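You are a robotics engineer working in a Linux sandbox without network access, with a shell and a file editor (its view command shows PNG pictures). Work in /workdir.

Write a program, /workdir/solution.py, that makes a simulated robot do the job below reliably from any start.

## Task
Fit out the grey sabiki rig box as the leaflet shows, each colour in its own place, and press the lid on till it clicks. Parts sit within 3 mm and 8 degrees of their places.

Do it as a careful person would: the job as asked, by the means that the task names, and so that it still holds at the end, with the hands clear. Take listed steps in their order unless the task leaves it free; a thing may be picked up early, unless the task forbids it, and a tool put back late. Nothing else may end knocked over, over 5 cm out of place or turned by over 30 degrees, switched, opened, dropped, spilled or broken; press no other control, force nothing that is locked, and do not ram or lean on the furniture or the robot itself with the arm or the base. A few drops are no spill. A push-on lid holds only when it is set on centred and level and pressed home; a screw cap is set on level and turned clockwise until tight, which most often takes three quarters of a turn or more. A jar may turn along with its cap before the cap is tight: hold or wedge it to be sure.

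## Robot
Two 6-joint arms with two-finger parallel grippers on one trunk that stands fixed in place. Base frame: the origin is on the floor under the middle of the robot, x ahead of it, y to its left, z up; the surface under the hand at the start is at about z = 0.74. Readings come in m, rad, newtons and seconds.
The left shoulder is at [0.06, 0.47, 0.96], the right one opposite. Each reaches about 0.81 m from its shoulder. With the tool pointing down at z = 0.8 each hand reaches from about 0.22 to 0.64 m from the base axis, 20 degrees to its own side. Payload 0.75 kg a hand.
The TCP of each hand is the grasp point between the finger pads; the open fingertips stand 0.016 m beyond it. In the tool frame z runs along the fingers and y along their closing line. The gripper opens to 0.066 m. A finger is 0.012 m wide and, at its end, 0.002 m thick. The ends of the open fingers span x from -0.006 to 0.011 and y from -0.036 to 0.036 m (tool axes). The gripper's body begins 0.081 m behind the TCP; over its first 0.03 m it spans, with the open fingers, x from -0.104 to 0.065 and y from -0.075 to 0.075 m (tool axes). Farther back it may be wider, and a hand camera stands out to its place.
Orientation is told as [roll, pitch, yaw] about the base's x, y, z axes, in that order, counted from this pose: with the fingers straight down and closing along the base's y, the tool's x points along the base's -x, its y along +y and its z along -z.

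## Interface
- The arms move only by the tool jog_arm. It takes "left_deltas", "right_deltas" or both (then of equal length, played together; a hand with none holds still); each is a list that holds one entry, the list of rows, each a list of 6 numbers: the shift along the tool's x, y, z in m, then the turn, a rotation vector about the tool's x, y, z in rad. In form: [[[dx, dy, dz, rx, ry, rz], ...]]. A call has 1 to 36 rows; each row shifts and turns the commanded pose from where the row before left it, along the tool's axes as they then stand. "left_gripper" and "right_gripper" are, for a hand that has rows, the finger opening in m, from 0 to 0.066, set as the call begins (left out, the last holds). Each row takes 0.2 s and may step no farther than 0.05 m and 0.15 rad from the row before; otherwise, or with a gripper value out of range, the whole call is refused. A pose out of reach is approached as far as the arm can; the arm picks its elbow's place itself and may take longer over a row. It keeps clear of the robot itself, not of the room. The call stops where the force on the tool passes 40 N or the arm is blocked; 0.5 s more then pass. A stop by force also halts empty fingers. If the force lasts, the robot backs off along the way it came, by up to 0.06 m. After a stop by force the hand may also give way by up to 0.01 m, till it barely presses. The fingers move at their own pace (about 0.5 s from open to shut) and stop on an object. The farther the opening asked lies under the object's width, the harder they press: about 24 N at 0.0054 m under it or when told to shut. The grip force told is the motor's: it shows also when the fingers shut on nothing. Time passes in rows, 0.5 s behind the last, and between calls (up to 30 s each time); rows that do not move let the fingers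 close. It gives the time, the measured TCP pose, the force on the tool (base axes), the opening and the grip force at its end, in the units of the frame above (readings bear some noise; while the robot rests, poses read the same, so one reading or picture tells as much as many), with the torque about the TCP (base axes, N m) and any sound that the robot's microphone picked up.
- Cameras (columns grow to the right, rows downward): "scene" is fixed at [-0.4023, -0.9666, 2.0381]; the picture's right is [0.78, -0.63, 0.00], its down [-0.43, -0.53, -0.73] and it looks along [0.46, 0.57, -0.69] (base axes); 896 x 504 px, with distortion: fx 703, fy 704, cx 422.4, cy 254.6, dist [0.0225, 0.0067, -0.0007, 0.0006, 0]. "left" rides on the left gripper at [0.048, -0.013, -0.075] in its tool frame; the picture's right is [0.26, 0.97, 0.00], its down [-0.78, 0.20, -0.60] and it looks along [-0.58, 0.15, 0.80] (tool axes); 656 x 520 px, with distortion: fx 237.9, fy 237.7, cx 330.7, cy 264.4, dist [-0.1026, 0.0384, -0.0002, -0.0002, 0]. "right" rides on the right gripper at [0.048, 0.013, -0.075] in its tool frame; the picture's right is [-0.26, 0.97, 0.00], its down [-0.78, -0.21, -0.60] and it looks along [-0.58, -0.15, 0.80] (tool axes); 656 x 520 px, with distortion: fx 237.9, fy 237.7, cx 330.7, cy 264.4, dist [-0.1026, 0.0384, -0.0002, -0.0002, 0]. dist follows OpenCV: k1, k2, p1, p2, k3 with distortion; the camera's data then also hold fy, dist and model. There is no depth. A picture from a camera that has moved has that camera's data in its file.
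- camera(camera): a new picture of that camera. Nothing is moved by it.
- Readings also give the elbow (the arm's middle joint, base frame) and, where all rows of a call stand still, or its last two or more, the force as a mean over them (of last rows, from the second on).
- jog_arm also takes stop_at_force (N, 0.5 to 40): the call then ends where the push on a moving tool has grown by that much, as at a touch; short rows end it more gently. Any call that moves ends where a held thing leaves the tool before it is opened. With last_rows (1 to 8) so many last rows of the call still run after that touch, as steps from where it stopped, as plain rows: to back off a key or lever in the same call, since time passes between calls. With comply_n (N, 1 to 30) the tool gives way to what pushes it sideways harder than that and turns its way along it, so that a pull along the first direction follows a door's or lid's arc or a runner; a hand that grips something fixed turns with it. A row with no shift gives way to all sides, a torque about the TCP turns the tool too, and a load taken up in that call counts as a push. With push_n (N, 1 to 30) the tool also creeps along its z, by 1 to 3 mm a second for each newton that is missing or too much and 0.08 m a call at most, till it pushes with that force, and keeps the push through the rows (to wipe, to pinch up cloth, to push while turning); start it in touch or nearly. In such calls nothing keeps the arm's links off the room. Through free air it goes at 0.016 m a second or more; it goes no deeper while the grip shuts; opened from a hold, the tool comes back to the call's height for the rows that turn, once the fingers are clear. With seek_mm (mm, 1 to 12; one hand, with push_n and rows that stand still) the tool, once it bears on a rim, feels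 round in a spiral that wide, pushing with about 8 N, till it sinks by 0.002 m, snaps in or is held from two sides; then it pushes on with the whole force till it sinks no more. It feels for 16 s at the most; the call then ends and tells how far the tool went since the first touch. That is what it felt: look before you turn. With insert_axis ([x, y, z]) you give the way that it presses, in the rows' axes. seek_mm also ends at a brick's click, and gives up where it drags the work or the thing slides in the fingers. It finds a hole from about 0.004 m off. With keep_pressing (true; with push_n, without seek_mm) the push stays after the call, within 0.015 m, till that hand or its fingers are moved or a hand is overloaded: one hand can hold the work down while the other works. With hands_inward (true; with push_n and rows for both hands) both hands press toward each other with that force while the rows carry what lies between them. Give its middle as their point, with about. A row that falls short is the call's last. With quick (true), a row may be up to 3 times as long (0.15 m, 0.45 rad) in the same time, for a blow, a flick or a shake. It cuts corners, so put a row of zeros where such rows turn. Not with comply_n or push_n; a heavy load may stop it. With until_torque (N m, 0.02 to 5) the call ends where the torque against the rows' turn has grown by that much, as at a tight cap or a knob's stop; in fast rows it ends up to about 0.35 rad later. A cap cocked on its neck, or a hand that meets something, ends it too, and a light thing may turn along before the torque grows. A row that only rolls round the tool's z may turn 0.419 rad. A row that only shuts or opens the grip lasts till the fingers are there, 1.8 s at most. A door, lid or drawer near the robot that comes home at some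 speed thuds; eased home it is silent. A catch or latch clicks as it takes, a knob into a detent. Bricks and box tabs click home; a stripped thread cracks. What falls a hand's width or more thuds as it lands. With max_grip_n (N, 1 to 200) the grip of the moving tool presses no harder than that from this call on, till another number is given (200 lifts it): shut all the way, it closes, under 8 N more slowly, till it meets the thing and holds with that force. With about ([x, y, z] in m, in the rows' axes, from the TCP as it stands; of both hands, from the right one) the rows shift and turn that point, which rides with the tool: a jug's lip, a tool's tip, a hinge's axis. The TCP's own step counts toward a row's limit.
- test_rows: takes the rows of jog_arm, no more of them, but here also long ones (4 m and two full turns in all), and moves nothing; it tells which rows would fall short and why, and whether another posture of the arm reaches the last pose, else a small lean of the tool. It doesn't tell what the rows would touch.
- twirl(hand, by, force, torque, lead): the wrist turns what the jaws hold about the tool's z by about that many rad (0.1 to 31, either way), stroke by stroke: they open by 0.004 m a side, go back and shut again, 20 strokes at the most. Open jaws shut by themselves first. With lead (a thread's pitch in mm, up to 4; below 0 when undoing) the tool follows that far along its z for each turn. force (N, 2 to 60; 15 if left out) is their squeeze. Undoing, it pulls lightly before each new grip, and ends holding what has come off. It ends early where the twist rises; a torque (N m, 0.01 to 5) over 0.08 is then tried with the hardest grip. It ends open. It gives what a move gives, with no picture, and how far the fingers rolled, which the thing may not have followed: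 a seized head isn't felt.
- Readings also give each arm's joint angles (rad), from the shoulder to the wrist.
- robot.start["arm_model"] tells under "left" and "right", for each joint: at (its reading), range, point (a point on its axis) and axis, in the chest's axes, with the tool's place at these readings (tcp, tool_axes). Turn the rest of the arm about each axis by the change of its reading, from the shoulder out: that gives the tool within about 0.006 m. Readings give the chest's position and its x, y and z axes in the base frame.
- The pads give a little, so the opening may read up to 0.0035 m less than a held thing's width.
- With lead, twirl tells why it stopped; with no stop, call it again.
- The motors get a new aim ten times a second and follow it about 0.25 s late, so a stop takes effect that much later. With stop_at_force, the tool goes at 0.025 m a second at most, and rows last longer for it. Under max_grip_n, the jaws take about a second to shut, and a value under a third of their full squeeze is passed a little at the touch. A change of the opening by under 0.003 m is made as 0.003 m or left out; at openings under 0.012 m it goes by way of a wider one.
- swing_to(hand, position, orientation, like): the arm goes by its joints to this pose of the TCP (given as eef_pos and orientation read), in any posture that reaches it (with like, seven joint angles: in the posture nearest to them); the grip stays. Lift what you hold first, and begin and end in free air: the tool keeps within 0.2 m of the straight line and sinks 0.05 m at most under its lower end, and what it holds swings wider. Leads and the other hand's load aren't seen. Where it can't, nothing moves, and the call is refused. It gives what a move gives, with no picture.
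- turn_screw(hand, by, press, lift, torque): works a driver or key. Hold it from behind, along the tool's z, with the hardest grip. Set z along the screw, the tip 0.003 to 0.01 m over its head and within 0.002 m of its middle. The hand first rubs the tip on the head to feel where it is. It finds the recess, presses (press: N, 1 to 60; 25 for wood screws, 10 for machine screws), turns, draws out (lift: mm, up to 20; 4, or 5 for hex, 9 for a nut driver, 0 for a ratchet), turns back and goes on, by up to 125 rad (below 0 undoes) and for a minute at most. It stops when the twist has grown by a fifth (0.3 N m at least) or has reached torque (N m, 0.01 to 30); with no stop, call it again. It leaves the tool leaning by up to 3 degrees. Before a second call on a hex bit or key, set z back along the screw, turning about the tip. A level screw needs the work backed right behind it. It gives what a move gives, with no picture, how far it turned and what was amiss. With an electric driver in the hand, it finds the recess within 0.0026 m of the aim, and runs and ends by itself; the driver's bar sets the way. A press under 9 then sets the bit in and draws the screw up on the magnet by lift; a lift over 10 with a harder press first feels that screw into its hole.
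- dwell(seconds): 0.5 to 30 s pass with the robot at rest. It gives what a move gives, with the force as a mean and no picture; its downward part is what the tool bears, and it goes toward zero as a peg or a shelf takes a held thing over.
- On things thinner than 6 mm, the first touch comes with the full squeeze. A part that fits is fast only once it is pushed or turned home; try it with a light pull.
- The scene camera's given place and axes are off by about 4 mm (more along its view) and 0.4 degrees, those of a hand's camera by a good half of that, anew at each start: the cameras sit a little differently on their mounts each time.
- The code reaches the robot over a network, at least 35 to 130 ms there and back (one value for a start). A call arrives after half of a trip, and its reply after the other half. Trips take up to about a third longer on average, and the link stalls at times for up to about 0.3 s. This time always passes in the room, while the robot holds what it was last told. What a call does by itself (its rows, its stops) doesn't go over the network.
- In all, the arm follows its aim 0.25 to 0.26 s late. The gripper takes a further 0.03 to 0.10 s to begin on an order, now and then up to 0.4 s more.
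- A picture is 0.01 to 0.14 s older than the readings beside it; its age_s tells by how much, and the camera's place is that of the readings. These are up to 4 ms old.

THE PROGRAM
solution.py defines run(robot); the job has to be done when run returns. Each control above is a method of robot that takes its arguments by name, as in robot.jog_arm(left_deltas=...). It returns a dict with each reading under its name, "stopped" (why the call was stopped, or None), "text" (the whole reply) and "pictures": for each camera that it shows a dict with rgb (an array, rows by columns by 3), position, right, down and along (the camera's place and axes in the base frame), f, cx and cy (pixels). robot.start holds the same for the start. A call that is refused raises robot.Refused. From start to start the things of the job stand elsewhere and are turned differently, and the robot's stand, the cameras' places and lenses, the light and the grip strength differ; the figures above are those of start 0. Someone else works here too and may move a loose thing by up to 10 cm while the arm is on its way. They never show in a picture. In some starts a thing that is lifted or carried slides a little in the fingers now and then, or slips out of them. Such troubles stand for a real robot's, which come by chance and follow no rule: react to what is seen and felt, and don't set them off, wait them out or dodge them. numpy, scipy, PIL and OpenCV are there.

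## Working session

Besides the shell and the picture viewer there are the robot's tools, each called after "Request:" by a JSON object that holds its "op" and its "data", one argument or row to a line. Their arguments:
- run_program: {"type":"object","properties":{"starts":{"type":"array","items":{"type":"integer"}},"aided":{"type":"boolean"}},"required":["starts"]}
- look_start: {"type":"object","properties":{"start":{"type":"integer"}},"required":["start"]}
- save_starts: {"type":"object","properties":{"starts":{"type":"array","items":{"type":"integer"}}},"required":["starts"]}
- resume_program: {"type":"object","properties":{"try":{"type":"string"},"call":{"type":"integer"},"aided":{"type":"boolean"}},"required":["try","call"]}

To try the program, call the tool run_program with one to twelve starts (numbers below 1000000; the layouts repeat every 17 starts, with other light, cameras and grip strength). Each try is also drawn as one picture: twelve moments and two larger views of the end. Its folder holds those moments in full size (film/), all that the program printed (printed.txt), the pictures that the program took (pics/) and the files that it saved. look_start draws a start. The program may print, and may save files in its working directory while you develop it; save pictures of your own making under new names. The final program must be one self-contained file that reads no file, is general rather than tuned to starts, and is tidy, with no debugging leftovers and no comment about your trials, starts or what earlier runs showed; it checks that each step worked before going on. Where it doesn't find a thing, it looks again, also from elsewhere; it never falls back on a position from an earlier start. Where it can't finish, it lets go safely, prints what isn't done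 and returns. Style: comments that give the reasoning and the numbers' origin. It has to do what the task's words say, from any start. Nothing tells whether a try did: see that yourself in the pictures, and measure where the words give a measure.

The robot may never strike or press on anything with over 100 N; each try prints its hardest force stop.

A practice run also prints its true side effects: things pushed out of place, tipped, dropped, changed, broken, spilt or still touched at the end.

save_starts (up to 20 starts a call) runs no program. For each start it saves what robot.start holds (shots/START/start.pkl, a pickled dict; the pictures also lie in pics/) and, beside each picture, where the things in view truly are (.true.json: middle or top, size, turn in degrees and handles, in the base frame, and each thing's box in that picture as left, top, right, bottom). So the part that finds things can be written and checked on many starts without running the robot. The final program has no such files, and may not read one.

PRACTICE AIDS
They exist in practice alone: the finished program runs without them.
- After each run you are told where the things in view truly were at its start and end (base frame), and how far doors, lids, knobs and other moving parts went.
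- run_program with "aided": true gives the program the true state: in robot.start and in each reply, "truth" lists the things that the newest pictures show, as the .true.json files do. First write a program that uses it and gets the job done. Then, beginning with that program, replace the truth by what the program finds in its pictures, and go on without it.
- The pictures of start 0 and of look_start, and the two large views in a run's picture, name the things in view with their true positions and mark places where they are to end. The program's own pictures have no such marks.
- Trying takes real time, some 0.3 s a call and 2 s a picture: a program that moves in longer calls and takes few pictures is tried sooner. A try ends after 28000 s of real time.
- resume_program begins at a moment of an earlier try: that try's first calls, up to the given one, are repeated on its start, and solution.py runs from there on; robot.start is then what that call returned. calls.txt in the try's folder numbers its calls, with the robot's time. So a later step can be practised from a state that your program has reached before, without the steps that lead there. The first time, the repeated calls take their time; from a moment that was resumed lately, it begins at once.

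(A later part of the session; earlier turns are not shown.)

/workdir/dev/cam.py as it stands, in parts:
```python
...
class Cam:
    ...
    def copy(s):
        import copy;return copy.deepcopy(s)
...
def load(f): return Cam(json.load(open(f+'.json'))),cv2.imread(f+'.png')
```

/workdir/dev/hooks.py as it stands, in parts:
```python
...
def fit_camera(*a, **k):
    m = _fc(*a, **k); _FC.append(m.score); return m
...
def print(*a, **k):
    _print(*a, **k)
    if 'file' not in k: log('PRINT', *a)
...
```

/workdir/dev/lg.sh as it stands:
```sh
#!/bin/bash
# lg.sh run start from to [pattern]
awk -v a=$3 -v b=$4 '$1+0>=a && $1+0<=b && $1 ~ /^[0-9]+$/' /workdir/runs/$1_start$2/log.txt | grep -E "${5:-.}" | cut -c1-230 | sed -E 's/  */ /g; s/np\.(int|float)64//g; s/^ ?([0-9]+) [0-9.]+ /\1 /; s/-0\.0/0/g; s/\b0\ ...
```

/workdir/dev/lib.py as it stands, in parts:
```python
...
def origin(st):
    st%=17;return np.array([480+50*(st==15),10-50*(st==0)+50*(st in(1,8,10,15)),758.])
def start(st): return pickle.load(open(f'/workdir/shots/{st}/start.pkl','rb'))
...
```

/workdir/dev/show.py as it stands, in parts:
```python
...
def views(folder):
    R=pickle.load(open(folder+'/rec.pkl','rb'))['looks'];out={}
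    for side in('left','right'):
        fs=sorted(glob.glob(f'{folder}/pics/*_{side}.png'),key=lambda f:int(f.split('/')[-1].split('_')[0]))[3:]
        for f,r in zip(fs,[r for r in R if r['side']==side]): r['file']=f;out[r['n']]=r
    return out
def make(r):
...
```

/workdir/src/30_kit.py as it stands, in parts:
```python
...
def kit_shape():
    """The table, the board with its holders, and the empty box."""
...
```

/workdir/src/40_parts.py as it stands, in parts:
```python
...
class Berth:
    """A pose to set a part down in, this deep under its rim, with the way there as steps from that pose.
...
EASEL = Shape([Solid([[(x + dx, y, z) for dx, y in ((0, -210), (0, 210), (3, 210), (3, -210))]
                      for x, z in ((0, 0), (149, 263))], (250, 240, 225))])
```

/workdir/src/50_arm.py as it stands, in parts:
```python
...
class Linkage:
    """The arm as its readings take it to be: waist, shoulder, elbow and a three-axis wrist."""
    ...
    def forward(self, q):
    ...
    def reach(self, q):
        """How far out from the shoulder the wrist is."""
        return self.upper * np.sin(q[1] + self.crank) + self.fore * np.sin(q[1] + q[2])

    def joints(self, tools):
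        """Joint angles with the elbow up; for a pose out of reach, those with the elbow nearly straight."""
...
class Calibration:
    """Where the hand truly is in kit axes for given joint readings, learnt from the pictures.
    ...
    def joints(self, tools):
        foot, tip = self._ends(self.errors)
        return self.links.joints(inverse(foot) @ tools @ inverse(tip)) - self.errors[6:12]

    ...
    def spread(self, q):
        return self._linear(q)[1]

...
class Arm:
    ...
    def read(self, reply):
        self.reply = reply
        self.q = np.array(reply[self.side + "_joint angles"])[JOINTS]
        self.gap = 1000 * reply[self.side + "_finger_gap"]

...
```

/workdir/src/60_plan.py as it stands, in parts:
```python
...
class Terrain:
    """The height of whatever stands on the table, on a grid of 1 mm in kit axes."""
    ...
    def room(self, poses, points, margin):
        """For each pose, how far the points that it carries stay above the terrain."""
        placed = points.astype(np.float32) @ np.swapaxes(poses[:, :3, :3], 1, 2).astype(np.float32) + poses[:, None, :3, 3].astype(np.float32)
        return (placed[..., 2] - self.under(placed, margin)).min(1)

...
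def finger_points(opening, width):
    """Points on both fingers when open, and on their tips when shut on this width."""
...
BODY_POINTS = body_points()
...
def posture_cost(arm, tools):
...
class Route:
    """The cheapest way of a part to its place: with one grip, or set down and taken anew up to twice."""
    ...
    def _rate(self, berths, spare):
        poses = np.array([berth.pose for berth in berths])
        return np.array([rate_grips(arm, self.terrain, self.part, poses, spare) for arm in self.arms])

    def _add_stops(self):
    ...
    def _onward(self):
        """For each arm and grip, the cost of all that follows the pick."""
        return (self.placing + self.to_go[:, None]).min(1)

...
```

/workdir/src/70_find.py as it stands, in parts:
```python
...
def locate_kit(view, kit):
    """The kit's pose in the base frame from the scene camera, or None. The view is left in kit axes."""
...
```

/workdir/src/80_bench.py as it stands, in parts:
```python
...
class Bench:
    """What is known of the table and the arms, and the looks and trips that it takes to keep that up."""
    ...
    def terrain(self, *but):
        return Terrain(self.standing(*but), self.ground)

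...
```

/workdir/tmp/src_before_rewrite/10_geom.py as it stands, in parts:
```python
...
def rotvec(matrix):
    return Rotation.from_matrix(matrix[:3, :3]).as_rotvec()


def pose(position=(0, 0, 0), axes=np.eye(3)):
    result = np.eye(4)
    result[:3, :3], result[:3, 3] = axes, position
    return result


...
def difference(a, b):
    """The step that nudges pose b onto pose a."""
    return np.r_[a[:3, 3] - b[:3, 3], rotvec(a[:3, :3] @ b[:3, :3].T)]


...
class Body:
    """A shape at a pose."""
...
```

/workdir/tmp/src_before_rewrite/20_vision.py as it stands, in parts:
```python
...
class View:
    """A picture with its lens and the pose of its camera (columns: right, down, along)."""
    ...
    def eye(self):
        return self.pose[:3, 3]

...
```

View /workdir/runs/012_start13/film.png

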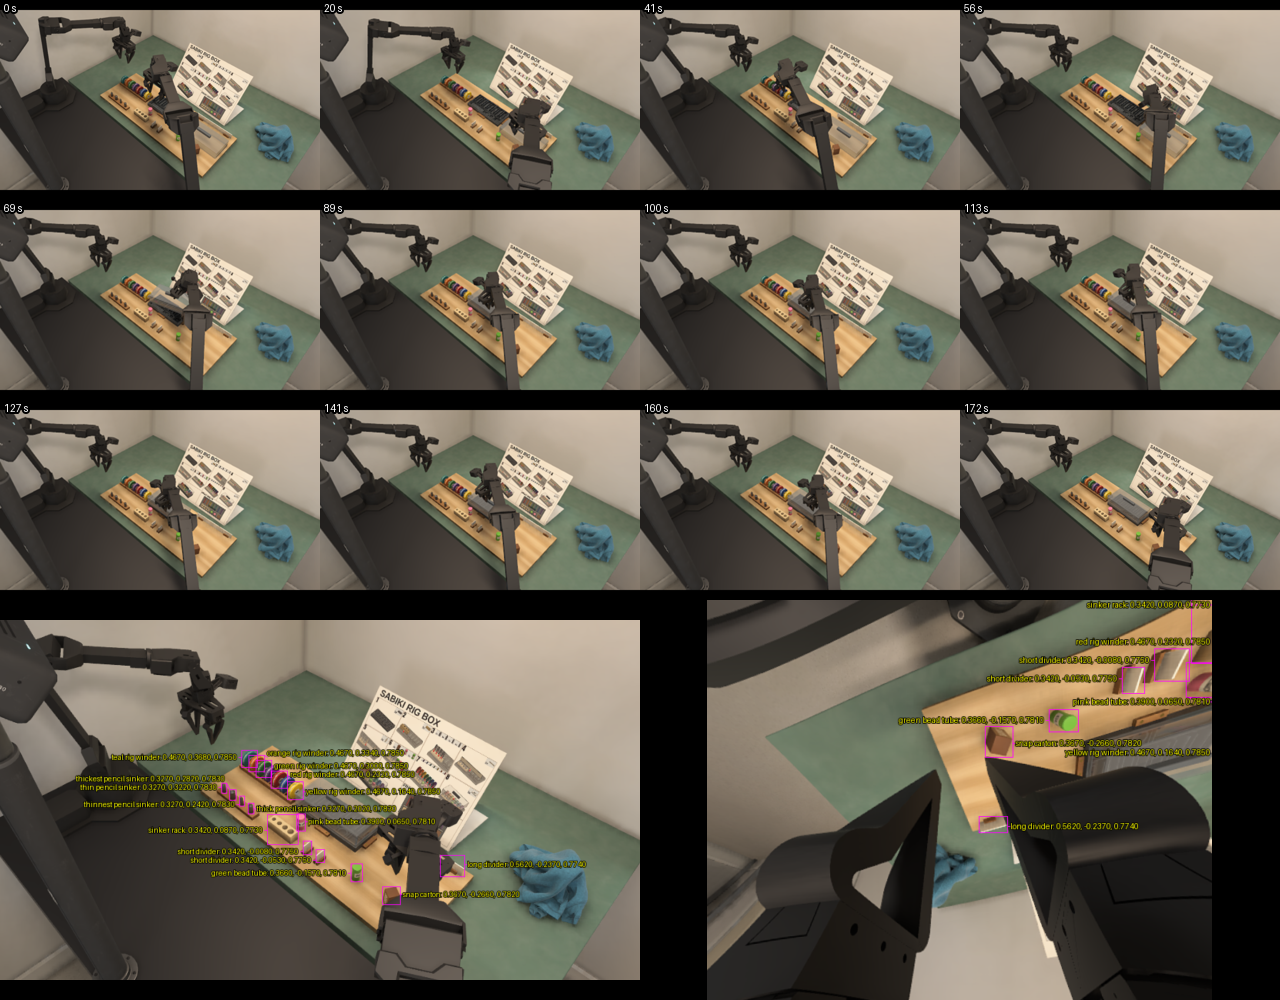

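```bash
cd /workdir && for s in 0 3 4 16 11 15; do echo "== $s"; grep -E "search|look|winders|pick|apart| see|mount" runs/012_start$s/log.txt | awk '/PRINT/{exit} {print}' | cut -c1-150 | sed -E 's/  */ /g; s/-0\.0?( |\])/0\1/g' | awk '/pick.*None/{print; exit} {print}' | grep -vE "look . score 0\.[5-9]. news"; done
```

```text
== 0
 6 11.2 mount right [ 45.53 12.8 -74.22]
 10 14.4 mount left [ 46.75 -12.5 -73.78]
 14 22.0 look l score 0.45 ** news (-0.7 0.1 -2.1 | 0.3 0.1 -0.3) off (0.6 1.9 -1.9 | 0.4 0.2 -0.1)
 14 22.0 winders True [('pur', 253), ('blu', 185), ('tea', 355), ('gre', 287), ('yel', 151), ('ora', 321), ('red', 219)]
 15 27.9 search lid 0.83 [-73.1 67.2 51.2] z[ 0.97 -0.08 -0.21] x[-0.22 -0.12 -0.97] (4, 1.5)
 17 37.4 search sinker rack 1.23 [-157. 70.9 14.9] z[ 0. 0 1.] x[-1. 0.05 0. ] (0.3, 0.1)
 17 37.4 search snap carton 0.81 [ 174.5 -265.8 -3.8] z[ 0.21 -0.98 0 ] x[ 0. 0 1.] (0.3, 0.1)
 17 37.4 search pink bead tube 1.28 [-136.9 -228.3 23.2] z[0 0. 1.] x[ 1. -0.03 0. ] (0.3, 0.1)
 17 37.4 search green bead tube 1.31 [ 82.9 -117.9 23.2] z[0 0 1.] x[1. 0.01 0. ] (0.3, 0.1)
 19 46.8 search lid 1.23 [ -25.1 -255.8 22.6] z[0.01 0.01 1. ] x[-1. 0.01 0.01] (0.3, 0.1)
 19 46.8 search snap carton 1.14 [ 161.4 -254.3 -3.8] z[0.98 0.21 0. ] x[0 0 1.] (0.3, 0.1)
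 19 46.8 pick snap carton None
== 3
 6 11.1 mount right [ 51.17 12.44 -78.11]
 10 14.2 mount left [ 48.63 -11.03 -75.45]
 12 18.2 look l score 0.48 ** news (5.4 -0.4 16.2 | -0.4 -1.3 1.4) off (5.9 -0.4 17.2 | -0.1 -1.4 1.5)
 14 22.7 look l score 0.41 ** news (-0.5 0.1 0.0 | -0.3 0.2 -0.1) off (0.6 1.2 0.8 | -0.2 0.2 -0.2)
 14 22.7 winders True [('pur', 253), ('blu', 185), ('tea', 355), ('gre', 287), ('yel', 151), ('ora', 321), ('red', 219)]
 17 38.0 search lid 1.16 [ -24.4 -255.3 22.9] z[0 0 1.] x[1. 0. 0.] (0.3, 0.1)
 17 38.0 search sinker rack 1.08 [-162.3 41.9 15. ] z[ 0. -0.01 1. ] x[-0.15 -0.99 -0.01] (0.3, 0.1)
 17 38.0 search snap carton 1.47 [-150. -123.8 24. ] z[0 0.01 1. ] x[-0.94 -0.35 0 ] (0.3, 0.1)
 17 38.0 search pink bead tube 1.29 [-91.8 -96.2 23.2] z[0 0. 1.] x[ 0.99 -0.13 0. ] (0.3, 0.1)
 19 46.3 search green bead tube 1.36 [ 134.6 -225.3 -6.6] z[ 0.96 -0.27 0. ] x[-0.27 -0.96 0. ] (0.3, 0.1)
 32 85.0 pick green bead tube None
== 4
 6 11.8 mount right [ 47.99 12.98 -79.06]
 10 14.8 mount left [ 49.86 -10.7 -74.88]
 14 22.3 look l score 0.49 ** news (1.8 -2.7 -0.2 | -0.4 0.2 -0.2) off (1.5 -3.2 0.3 | -0.5 0.4 0.0)
 14 22.3 winders True [('pur', 253), ('blu', 185), ('tea', 355), ('gre', 287), ('yel', 151), ('ora', 321), ('red', 219)]
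 15 28.0 search lid 0.93 [-71.4 77.3 54.1] z[ 0.94 -0.01 -0.33] x[-0.33 -0.01 -0.94] (4, 1.5)
 15 28.0 search pink bead tube 1.43 [130.4 -87.5 -6.6] z[ 0.95 0.31 0 ] x[-0.31 0.95 0 ] (0.3, 0.1)
 17 36.9 search lid 1.22 [ -24.1 -255.3 23. ] z[-0.01 -0.01 1. ] x[1. 0. 0.01] (0.3, 0.1)
 17 36.9 search sinker rack 1.26 [-153.3 52.7 15. ] z[ 0. -0.01 1. ] x[ 0.06 -1. -0.01] (0.3, 0.1)
 17 36.9 search snap carton 1.42 [-163.7 -250.8 24. ] z[-0.01 0. 1. ] x[ 0.4 0.92 0 ] (0.3, 0.1)
 19 45.4 search green bead tube 1.14 [ 130.7 -268.6 5.2] z[ 0. 0 1.] x[ 1. 0. 0] (0.3, 0.1)
 19 45.4 pick pink bead tube None
== 16
 6 12.9 mount right [ 50.54 13.06 -79.18]
 10 16.2 mount left [ 48.79 -10.29 -74.17]
 14 24.0 look l score 0.47 ** news (-0.8 0.0 -0.4 | 0 0.1 -0.2) off (-0.1 1.0 -0.8 | 0.1 0.3 -0.2)
 14 24.0 winders True [('pur', 253), ('blu', 185), ('tea', 355), ('gre', 287), ('yel', 151), ('ora', 321), ('red', 219)]
 15 29.1 search lid 0.91 [-73.4 66.5 55.1] z[ 0.94 -0.01 -0.33] x[-0.33 -0.02 -0.94] (4, 1.5)
 15 29.1 search green bead tube 1.08 [ 110. -115.8 11.4] z[ 0.02 -1. 0 ] x[ 1. 0.02 0 ] (0.3, 0.1)
 17 38.3 search lid 1.07 [ -24.3 -255.3 22.9] z[0 0 1.] x[1. 0. 0.] (0.3, 0.1)
 17 38.3 search sinker rack 1.18 [-140.1 74.8 14.9] z[-0.01 0. 1. ] x[1. 0. 0.01] (0.3, 0.1)
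 17 38.3 search snap carton 1.41 [-123.8 -231.9 24. ] z[0 0. 1.] x[-0.84 0.55 0 ] (0.3, 0.1)
 17 38.3 search pink bead tube 1.18 [-121.7 -118.2 23.2] z[-0.01 0 1. ] x[1. 0.08 0.01] (0.3, 0.1)
 19 48.9 search green bead tube 1.43 [ 134.8 -154. -6.6] z[0.99 0.17 0. ] x[ 0.17 -0.99 0. ] (0.3, 0.1)
 32 86.0 pick green bead tube None
== 11
 6 11.5 mount right [ 47.5 12.98 -76.24]
 10 14.6 mount left [ 47.68 -13.93 -76.57]
 12 18.3 look l score 0.30 ** news (0.0 0.0 0.0 | 0.0 0.0 0.0) off (0.6 1.0 1.8 | 0.0 0 0.2)
 14 22.2 look l score 0.23 ** news (0.0 0.0 0.0 | 0.0 0.0 0.0) off (0.4 0.1 0 | -0.1 -0.1 -0.3)
 14 22.2 winders False [('pur', 219), ('blu', 355), ('tea', 321), ('gre', 253), ('yel', 151), ('ora', 287), ('red', 185)]
 15 27.8 search lid 1.27 [ 12.9 -20.8 74.1] z[ 1. 0.08 -0.01] x[0 -0.09 -1. ] (4, 1.5)
 17 37.5 search sinker rack 1.19 [-161.2 42.8 15. ] z[0. 0. 1.] x[-0.11 0.99 0. ] (0.3, 0.1)
 17 37.5 search snap carton 1.21 [-127.7 -262.8 24. ] z[0. 0. 1.] x[-0.87 -0.5 0. ] (0.3, 0.1)
 17 37.5 search pink bead tube 1.22 [-128.1 -97.1 23.2] z[0 0. 1.] x[ 1. -0.02 0. ] (0.3, 0.1)
 17 37.5 search green bead tube 1.18 [-144.6 -200.3 23.2] z[0 0. 1.] x[1. 0.01 0. ] (0.3, 0.1)
 17 37.5 pick yellow winder None
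== 15
 6 12.7 mount right [ 47.39 12.09 -76.97]
 10 15.4 mount left [ 48.51 -13.45 -76.21]
 14 23.5 look l score 0.48 ** news (1.7 -1.4 -0.6 | -0.2 0.1 -0.1) off (0.6 -1.5 -0.4 | -0.1 0.2 -0.0)
 14 23.5 winders True [('pur', 253), ('blu', 185), ('tea', 355), ('gre', 287), ('yel', 151), ('ora', 321), ('red', 219)]
 15 29.0 search lid 0.92 [-60.9 70.5 41.4] z[ 0.99 -0.04 -0.13] x[-0.13 -0.09 -0.99] (4, 1.5)
 15 29.0 search pink bead tube 1.03 [-82.6 13.2 23.2] z[0 0 1.] x[1. 0.02 0. ] (0.3, 0.1)
 17 38.4 search snap carton 1.28 [-112. -205.2 24. ] z[0 0. 1.] x[-0.24 0.97 0 ] (0.3, 0.1)
 17 38.4 search pink bead tube 1.34 [-82.7 12.6 23.2] z[0 0. 1.] x[ 1. -0.01 0. ] (0.3, 0.1)
 17 38.4 search green bead tube 1.26 [-110.7 -153.7 23.2] z[0 0. 1.] x[1. 0.02 0. ] (0.3, 0.1)
 32 91.4 pick teal winder None
```

```bash
cd /workdir && python3 dev/show.py 012 11 12,14 1.1; python3 - <<'EOF'
exec(open('/workdir/dev/lib.py').read())
s=start(15);a=Linkage(s,'left');print(a.shoulder,a.upper,a.fore,a.hand,a.crank,a.limits)
for st in (0,3,4,16,15,11,13):
    R=pickle.load(open(f'/workdir/runs/012_start{st}/rec.pkl','rb'))['looks'][-1]
    print(st,[(T[:3,3].round(),np.degrees(rotvec(T)).round(1)) for T in R['easel']])
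EOF
```

```text
[ 59.9 470.  960. ] 305.9076658078382 299.9418276933046 199.71965351462032 0.19608210526785608 [[-3.05 -1.82  0.03 -3.05 -1.83 -3.05]
 [ 3.05  1.22  3.11  3.05  2.2   3.05]]
0 [(array([161.,  12., -17.]), array([ 0.1, -0.2, -2.7]))]
3 [(array([185.,  19., -17.]), array([  0.1,   0. , -12.6]))]
4 [(array([182.,  41., -17.]), array([ 0.2, -0.4, -1.5]))]
16 [(array([161.,  73., -16.]), array([ 0. , -0.4,  4.2]))]
15 [(array([161., -70., -17.]), array([ 0.3, -0.1, -7.5]))]
11 [(array([145.,  75., -17.]), array([ 0.1, -0.4,  3.9]))]
13 [(array([149., -70., -17.]), array([ 0.1,  0.5, -3.8]))]
```

View /workdir/tmp/a.png

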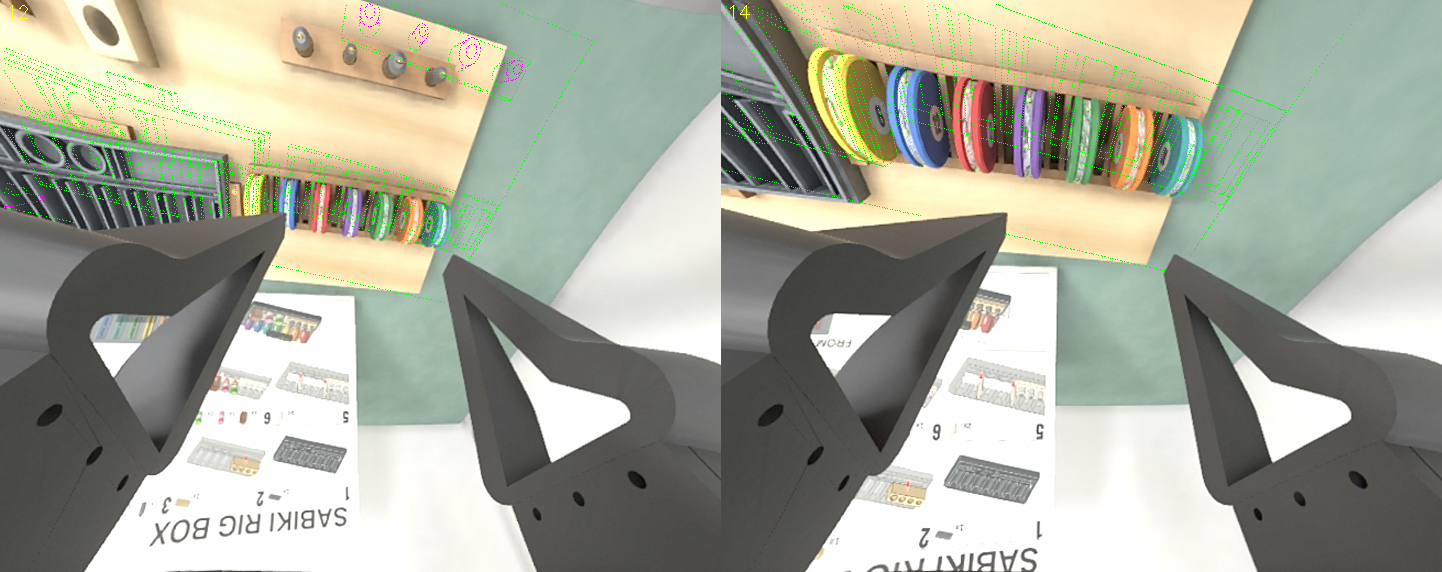

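```bash
cd /workdir && for s in 0 3 4 8 9 10 11 12 13 14 15 16; do echo -n "$s: "; grep -m1 "look l" runs/012_start$s/log.txt | cut -c15-95 | sed 's/off.*//' | tr '\n' ' '; grep -m1 "look r" runs/012_start$s/log.txt | cut -c15-95 | sed 's/off.*//'; done; cat > tmp/t.py <<'EOF'
exec(open('/workdir/dev/show.py').read().split("if __name__")[0])
for st in (11,3):
    f=f'/workdir/runs/012_start{st}/pics/000_scene'
    j=json.load(open(f+'.json'));j['rgb']=cv2.imread(f+'.png')[:,:,::-1];v=View(j);kit=Body(kit_shape())
    t=time.time();T=locate_kit(v,kit);print(st,T[:3,3]-origin(st),np.degrees(rotvec(T)),time.time()-t)
V=views('runs/012_start11');v=make(V[12]);T0=v.pose.copy();tool=V[12]['tool']
best=[]
for dx in (-40,0,40):
  for dy in (-60,-30,0,30,60):
    v.pose=pose((dx,dy,0))@T0;fr=pose((dx,dy,0))@tool
    m=fit_camera(v,[v.fix[0]],[],fr,spread(15,3),[Body(b.shape,pose((dx,dy,0))@b.pose) for b in v.fingers]);best.append((m.score,dx,dy,difference(m.pose,tool)))
for b in sorted(best,key=lambda b:-b[0])[:5]: print(b[:3],b[3][:3],np.degrees(b[3][3:]))
EOF
python3 tmp/t.py
```

```text
0:  look l score 0.57  news (-11.8 3.3 3.0 | 2.9 -1.2 -4.3)   look r score 0.59  news (-14.1 0.9 6.0 | 1.3 2.3 -1.6) 
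3:  look l score 0.48 ** news (5.4 -0.4 16.2 | -0.4 -1.3 1.4)   look r score 0.63  news (4.0 3.1 16.3 | -1.5 -2.3 3.1) 
4:  look l score 0.59  news (10.1 -3.6 4.4 | 1.0 -2.9 4.5)   look r score 0.64  news (7.6 0.2 4.8 | 0.6 -0.8 -0.4) 
8:  look l score 0.47 ** news (5.0 5.1 10.7 | -0.1 -0.2 -4.2)   look r score 0.73  news (-4.4 17.5 11.3 | 1.9 -1.5 3.4) 
9:  look l score 0.57  news (-1.9 1.4 0.4 | 0.7 -2.3 -2.5)   look r score 0.67  news (-3.0 4.0 -4.1 | 1.2 0.9 -0.3) 
10:  look l score 0.53  news (-3.8 1.5 3.5 | -1.0 -0.6 -2.1)   look r score 0.69  news (1.6 1.1 3.4 | 0.3 -0.4 -2.7) 
11:  look l score 0.30 ** news (0.0 0.0 0.0 | 0.0 0.0 0.0)   look r score 0.62  news (-14.6 10.8 16.5 | 2.0 3.2 -3.5) 
12:  look l score 0.62  news (10.5 -2.4 2.2 | 0.2 -2.5 2.7)   look r score 0.70  news (12.3 -2.2 2.8 | -2.3 0.2 1.8) 
13:  look l score 0.58  news (-10.7 -4.4 2.9 | -4.0 2.1 -1.3)   look r score 0.69  news (-18.9 8.8 4.9 | 4.4 -1.0 -1.9) 
14:  look l score 0.54  news (4.3 -9.3 -0.6 | 1.2 -2.7 -3.1)   look r score 0.75  news (4.8 -8.2 -0.5 | -1.8 -0.3 1.9) 
15:  look l score 0.62  news (2.9 -2.5 6.4 | 1.2 -0.8 0.4)   look r score 0.72  news (2.7 -5.8 6.9 | 1.6 2.3 -2.1) 
16:  look l score 0.60  news (3.5 3.8 5.2 | 0.1 -1.4 -0.7)   look r score 0.68  news (4.8 5.4 4.5 | -1.7 -2.4 -0.3) 
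11 [-17.92  18.13  15.84] [0.4  0.48 0.18] 6.287339448928833
3 [ 5.2  -0.45 16.75] [ 0.03 -0.12 -0.25] 5.799402236938477
(np.float64(0.5798434552324845), 0, 60) [-12.86  24.18  17.33] [ 5.34  1.87 -4.53]
(np.float64(0.5785021108154789), 0, 30) [-12.84  24.18  17.34] [ 5.34  1.88 -4.54]
(np.float64(0.3678901398891869), -40, 60) [-12.38  33.72  18.71] [ 3.27  1.97 -5.03]
(np.float64(0.3665096569385929), -40, 30) [-13.27  33.35  19.18] [ 3.32  1.82 -4.97]
(np.float64(0.332791169757878), 0, -30) [-12.07 -26.91  17.13] [ 5.49  2.05 -4.54]
```

```bash
cd /workdir && cat >> dev/lib.py <<'EOF'
def offline(run,st,n=-1):
    """A bench in the recorded state of a look, with ideal calibration."""
    class R: pass
    r=R();r.start=start(st%17);b=Bench(r);rec=pickle.load(open(f'/workdir/runs/{run}_start{st}/rec.pkl','rb'))['looks']
    rec=rec[n] if n<0 else [x for x in rec if x['n']<=n][-1]
    for a in b.arms: a.calibration=Calibration(a.links,pose(origin(st)),a.q)
    b.fixtures+=[Body(EASEL,T) for T in rec['easel']];b.ground=Terrain(b.fixtures)
    for p,(_,T) in zip(b.parts,rec['parts']): p.pose=T
    return b
EOF
cat > tmp/t.py <<'EOF'
exec(open('/workdir/dev/lib.py').read())
for st,name in((0,'snap carton'),(3,'green bead tube'),(4,'pink bead tube'),(16,'green bead tube'),(15,'teal winder'),(15,'lid')):
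    b=offline('012',st,34 if st in(3,16,15) else 20);p=[p for p in b.parts if p.name==name][0];ter=b.terrain(p);r=Route(p,b.arms,ter);c=r._rate([Berth(p.pose,0)],0)[:,0]
    print(st,name,p.pose[:3,3],'pick',np.isfinite(c).sum(1),'final',np.isfinite(r.placing).any(1).sum(1));r._add_stops();print('  stops',len(r.berths),np.isfinite(r.to_go).sum(),'total',(c+r._onward()).min())
    T=p.pose@p.grips;fair=(T[:,2,2]<-.49)&(abs(T[:,2,1])<.3);T=T[fair]
    for a in b.arms:
        pc=np.isfinite(posture_cost(a,T));oh=np.isfinite(posture_cost(a,pose(40*Z)@T));room=ter.room(T,BODY_POINTS,9)
        fg=np.array([ter.room(t[None],finger_points(w+4,w),.9)[0] for t,w in zip(T,p.widths[fair])])
        print('  ',a.side,len(T),'posture',pc.sum(),'overhead',(pc&oh).sum(),'body',(pc&oh&(room>3)).sum(),'best body',room[pc&oh].max(initial=-999),'fingers',(pc&oh&(fg>.8)).sum())
EOF
python3 tmp/t.py
```

```text
0 snap carton [ 174.48 -265.75   -3.8 ] pick [3 0] final [50  0]
  stops 290 287 total inf
   right 102 posture 3 overhead 3 body 3 best body 31.647686 fingers 3
   left 102 posture 0 overhead 0 body 0 best body -999.0 fingers 0
3 green bead tube [ 134.55 -225.28   -6.63] pick [16  0] final [672 672]
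  stops 216 216 total inf
   right 222 posture 83 overhead 83 body 20 best body 32.961205 fingers 35
   left 222 posture 0 overhead 0 body 0 best body -999.0 fingers 0
4 pink bead tube [130.38 -87.53  -6.62] pick [0 0] final [720 576]
  stops 216 216 total inf
   right 222 posture 25 overhead 25 body 0 best body 0.6006508 fingers 11
   left 222 posture 0 overhead 0 body 0 best body -999.0 fingers 0
16 green bead tube [ 134.85 -154.04   -6.62] pick [4 0] final [672 672]
  stops 216 216 total inf
   right 222 posture 46 overhead 46 body 4 best body 20.122662 fingers 25
   left 222 posture 0 overhead 0 body 0 best body -999.0 fingers 0
15 teal winder [-15.  355.   26.2] pick [ 0 88] final [144   0]
  stops 432 192 total inf
   right 502 posture 0 overhead 0 body 0 best body -999.0 fingers 0
   left 502 posture 241 overhead 225 body 179 best body 100.84299 fingers 104
15 lid [-60.86  70.51  41.36] pick [0 0] final [ 18 132]
  stops 2 2 total inf
   right 0 posture 0 overhead 0 body 0 best body -999.0 fingers 0
   left 0 posture 0 overhead 0 body 0 best body -999.0 fingers 0
```

```bash
cd /workdir && for s in 0 3 4 8 9 12 13 14 16; do echo -n "$s: "; grep -E "push.*snap|move.*snap" runs/012_start$s/log.txt | cut -c13-90 | sed 's/right.*//; s/left.*//' | tr '\n' ' '; grep -A1 -m1 "SOUND" runs/012_start$s/log.txt | tail -1 | cut -c1-60;  grep -m1 "FIT lid" runs/012_start$s/log.txt | cut -c12-; done; cat > tmp/t.py <<'EOF'
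exec(open('/workdir/dev/lib.py').read())
rows=[]
for f in ['011_start5','011_start13','012_start12','012_start9','012_start8','012_start10']:
    st=int(f.split('start')[1]);s0=start(st);S=pickle.load(open(f'runs/{f}/rec.pkl','rb'))['sends'];L={h:Linkage(s0,h) for h in('left','right')}
    for s in S:
        if s['reply']['stopped'] or 'push_n' in s['o']: break
        l=L[s['side']];q=s['q'];T=l.forward(q);J=np.array([difference(l.forward(q+1e-5*e),T) for e in np.eye(6)]).T/1e-5;J[:3]/=1000
        W=np.r_[s['reply'][s['side']+'_force'],s['reply'][s['side']+'_moment']]
        rows.append(np.r_[J.T@W,q-l.joints(s['aims'][-1]),l.reach(q)])
R=np.array(rows);print(R.shape)
for i in range(6):
    A=np.c_[R[:,i],np.ones(len(R))];c=np.linalg.lstsq(A,R[:,6+i],rcond=None)[0];print(i,'kp %.1f'%(1/c[0]),'off %.1f'%(1e3*c[1]),'res %.1f'%(1e3*(R[:,6+i]-A@c).std()),'sd lag %.1f tau %.2f'%(1e3*R[:,6+i].std(),R[:,i].std()))
EOF
python3 tmp/t.py
```

```text
0:   35   93.8     land  r at [-3.9 -2.4 97.4] off (-3.3 -6.1 1
 == FIT lid True (-1.0 -0.2 0.2 | -0.2 0.5 -0.3)
3:   54  145.4     move  r at [-23.  -29.8  81.8] off (1.1 0.3 
 == FIT lid True (-0.4 -0.2 0.6 | -0.3 0.5 -0.2)
4:     push 30 [-24.9 -31.2  80.2] F [-8.9, -11.1, 29.9]    39   99.8     push 30 [-24.9 -31.2  80.2] F [-8.9, -11.1, 
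 == FIT lid True (-0.7 -0.8 0.4 | -0.2 0.5 -0.2)
8:     push 25 [ 1.4  3.8 80.6] F [-8.9, 9.8, 26.0]    77  189.8     push 25 [ 1.4  3.8 80.6] F [-8.9, 9.8, 26.0]
 == FIT lid True (-0.6 -0.7 0.0 | 0.1 0.2 0.0)
9:     push 20 [-28.1 -29.4  81.7] F [-3.8, -6.2, 21.1]    99  242.6     push 20 [-28.1 -29.4  81.7] F [-3.8, -6.2, 2
 == FIT lid True (-0.7 -0.6 0.4 | -0.4 0.0 0.1)
12:  125  288.0     move  r at [-17.3 -19.3  81.2] off (2.9 2.1 
 == FIT lid True (0.0 -0.3 0.3 | -0.2 0.1 -0.2)
13:     push 25 [-37.2 -39.7  80.7] F [-8.8, -12.8, 28.4]    38  102.5     push 25 [-37.2 -39.7  80.7] F [-8.8, -12.8, 
 == FIT lid True (0.1 0.5 0.2 | -0.2 0.2 -0.1)
14:     push 30 [-24.1 -24.7  80.8] F [-12.0, -14.5, 29.5]    68  183.4     push 30 [-24.1 -24.7  80.8] F [-12.0, -14.5,
 == FIT lid True (0.3 -0.4 0.4 | -0.2 0.3 -0.4)
16:     push 20 [-23.9 -29.2  81. ] F [-12.4, -15.4, 19.8]    51  138.3     push 20 [-23.9 -29.2  81. ] F [-12.4, -15.4,
 == FIT lid True (-0.8 0.2 0.3 | -0.2 0.6 0.0)
(405, 13)
0 kp 681.6 off -0.5 res 2.6 sd lag 2.6 tau 0.32
1 kp 205.5 off 13.4 res 10.6 sd lag 12.0 tau 1.19
2 kp 266.7 off 4.2 res 7.0 sd lag 7.5 tau 0.68
3 kp -1164.8 off 0.9 res 4.0 sd lag 4.0 tau 0.14
4 kp 289.0 off 2.9 res 5.7 sd lag 6.0 tau 0.49
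5 kp -203.9 off -1.5 res 4.6 sd lag 4.6 tau 0.03
```

```bash
cd /workdir && cat >> tmp/t.py <<'EOF'
print()
for i in range(6):
    A=np.c_[R[:,6+i],np.ones(len(R)),R[:,12]];c=np.linalg.lstsq(A,R[:,i],rcond=None)[0];print(i,'kp %.1f'%c[0],'res %.2f'%((R[:,i]-A@c).std()),c[1:]*[1,500])
big=R[np.abs(R[:,1])>3.5]
for r in big[:14]: print(r[:6],(1e3*r[6:12]).round())
EOF
python3 tmp/t.py | tail -22; dev/lg.sh 012 0 32 42 | cut -c1-200;  dev/lg.sh 012 3 47 55 | cut -c1-200
```

```text
5 kp -203.9 off -1.5 res 4.6 sd lag 4.6 tau 0.03

0 kp 20.5 res 0.31 [ 0.04 -0.04]
1 kp 52.4 res 1.01 [ 0.03 -1.28]
2 kp 31.7 res 0.64 [-0.41 -0.06]
3 kp -1.0 res 0.14 [-0.03  0.01]
4 kp 23.7 res 0.47 [-0.15  0.12]
5 kp -0.2 res 0.03 [-0.01  0.  ]
[ 0.27 -4.4  -2.25  0.04  0.09 -0.02] [-1.  4.  6.  2.  1.  1.]
[ 0.05 -3.68 -1.84 -0.09  0.14 -0.07] [-0.  4.  2.  3.  6. -6.]
[-0.15 -5.6  -2.49 -0.28  0.54  0.01] [-5. -8. -3.  7.  5. -3.]
[ 0.7  -5.3  -1.84  0.06  0.98  0.04] [ -0. -10.   0.   3.   7.  -5.]
[-1.13 -3.72 -1.66  0.24  0.06  0.01] [-4. -1. -1. -3.  2.  4.]
[-0.35 -4.13 -1.02 -0.14  1.66 -0.01] [ 4. -5.  1.  1. 14.  1.]
[-0.27 -4.6  -2.13 -0.13  0.95 -0.03] [-3. -2. -6. -4. 11. -2.]
[-0.36 -4.28 -2.54 -0.12  0.27 -0.03] [-3.  0. -6. -1. -2.  4.]
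[ 0.41 -3.51 -2.13  0.16 -0.3  -0.03] [ 5.  9. -4. -5.  7.  3.]
[-0.29 -7.93 -2.74 -0.16  2.    0.07] [ -1.  20. -43.  -4.  48.  10.]
[-0.34 -4.15 -1.44  0.17  0.59 -0.01] [-9. -8. 12. -4. -4.  1.]
[-0.45 -5.84 -3.31 -0.22 -0.38  0.06] [-3. 10. -9. -1. 11.  1.]
[ 0.13 -4.92 -2.72  0.   -0.09 -0.01] [-0.  7. -2.  1.  9.  2.]
[-0.13 -5.66 -2.89 -0.1   0.2   0.02] [-0.  3. -2. -1. 10.  1.]
33 land r at [-6.6 -3.6 98.1] off (-6.0 -7.4 -7.8 | -0.3 0 0.1) lag [-2 32 -17 -1 11 1] sag [1 7 6 -1 0 0] F [2.7, 3.4, 4.3] gap 24.3
33 travel r [-1. 4. 106.] z [01 -0. -1. ] q [0.82 1.14 0.35 04 1.66 -0.78]
34 look r score 0.74 news (-0.2 0.1 0.2 | 0.1 0 0) off (-6.2 -7.3 -7.6 | -0.2 0 0)
35 SOUND heard: snap
35 land r at [-3.9 -2.4 97.4] off (-3.3 -6.1 15.4 | 0.3 -0.5 -0.7) lag [-1 -9 -12 -8 25 6] sag [1 15 -1 -2 1 -1] F [-9.7, -9.6, 17.9] gap 22.8
36 push 10 [-4.7 -2.6 97.1] F [-3.8, -4.1, 12.1] right joints allow a turn about the tool's z of: [3.84, -2.269]
37 push 15 [-4.5 -2.4 97.1] F [-3.0, -5.4, 15.6] right joints allow a turn about the tool's z of: [3.84, -2.269]
38 push 20 [-3.5 -3.1 97. ] F [-6.7, -6.9, 21.8] right joints allow a turn about the tool's z of: [3.84, -2.269]
39 push 25 [-3. -2.6 97.3] F [-9.6, -8.8, 26.2] right joints allow a turn about the tool's z of: [3.84, -2.269]
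40 push 30 [-2.6 -2.1 97.3] F [-12.0, -13.0, 30.2] right joints allow a turn about the tool's z of: [3.84, -2.269]
41 STOPPED stopped in row 5 (right hand): the force on the tool passed its limit at 46 N (the readings are from after the stop); the commanded pose is now the measured one
41 move r at [-2.7 -0.5 99.1] off (-0.1 1.6 31.8 | 0.4 -0.4 -0.1) lag [0 0 0 0 0 0] sag [1 9 -1 -2 -1 -1] F [-3.2, -3.8, -0.5] gap 24.3
42 move r at [-5.1 -2.6 126.5] off (-4.5 -6.4 15.6 | 1.3 -1.1 0.2) lag [-4 38 -30 0 13 -4] sag [1 9 -1 -2 -1 -1] F [5.0, 5.4, -1.0] gap 21.3
47 look r score 0.76 news (-1.0 -0.7 0.4 | 0.2 0 0.1) off (-26.5 -30.5 -6.9 | -0.2 -0.1 -0.3)
48 land r at [-25.8 -32.6 81.3] off (-25.7 -28.8 -1.0 | -0.3 0.2 -0.3) lag [1 7 -11 -4 23 7] sag [1 11 3 1 3 -1] F [-4.4, -5.3, 13.8] gap 23.0
49 push 10 [-25.7 -32.5 82.8] F [-3.0, -2.5, 12.6] right joints allow a turn about the tool's z of: [0.524, -5.411]
50 push 15 [-25.4 -32.2 83. ] F [-6.8, -7.1, 14.8] right joints allow a turn about the tool's z of: [0.524, -5.411]
51 push 20 [-25.6 -32.3 81.5] F [-8.8, -10.7, 21.1] right joints allow a turn about the tool's z of: [0.524, -5.411]
52 push 25 [-24.9 -31.6 81.8] F [-11.7, -13.2, 25.4] right joints allow a turn about the tool's z of: [0.524, -5.411]
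53 push 30 [-24.1 -30.1 80.6] F [-9.5, -12.1, 30.7] right joints allow a turn about the tool's z of: [0.524, -5.411]
54 STOPPED stopped in row 7 (right hand): the force on the tool passed its limit at 44 N (the readings are from after the stop); the commanded pose is now the measured one
54 SOUND heard: snap
54 move r at [-23. -29.8 81.8] off (1.1 0.3 31.2 | 0.4 -0.1 -0.1) lag [0 0 0 0 0 0] sag [1 6 3 2 1 -2] F [-2.0, -3.0, 3.5] gap 23.4
55 move r at [-23.4 -30.4 128.1] off (-23.3 -26.6 16.8 | 1.9 -2.4 -0.1) lag [1 10 6 -4 -13 -2] sag [1 6 3 2 1 -2] F [2.4, 3.0, -1.1] gap 24.3
```

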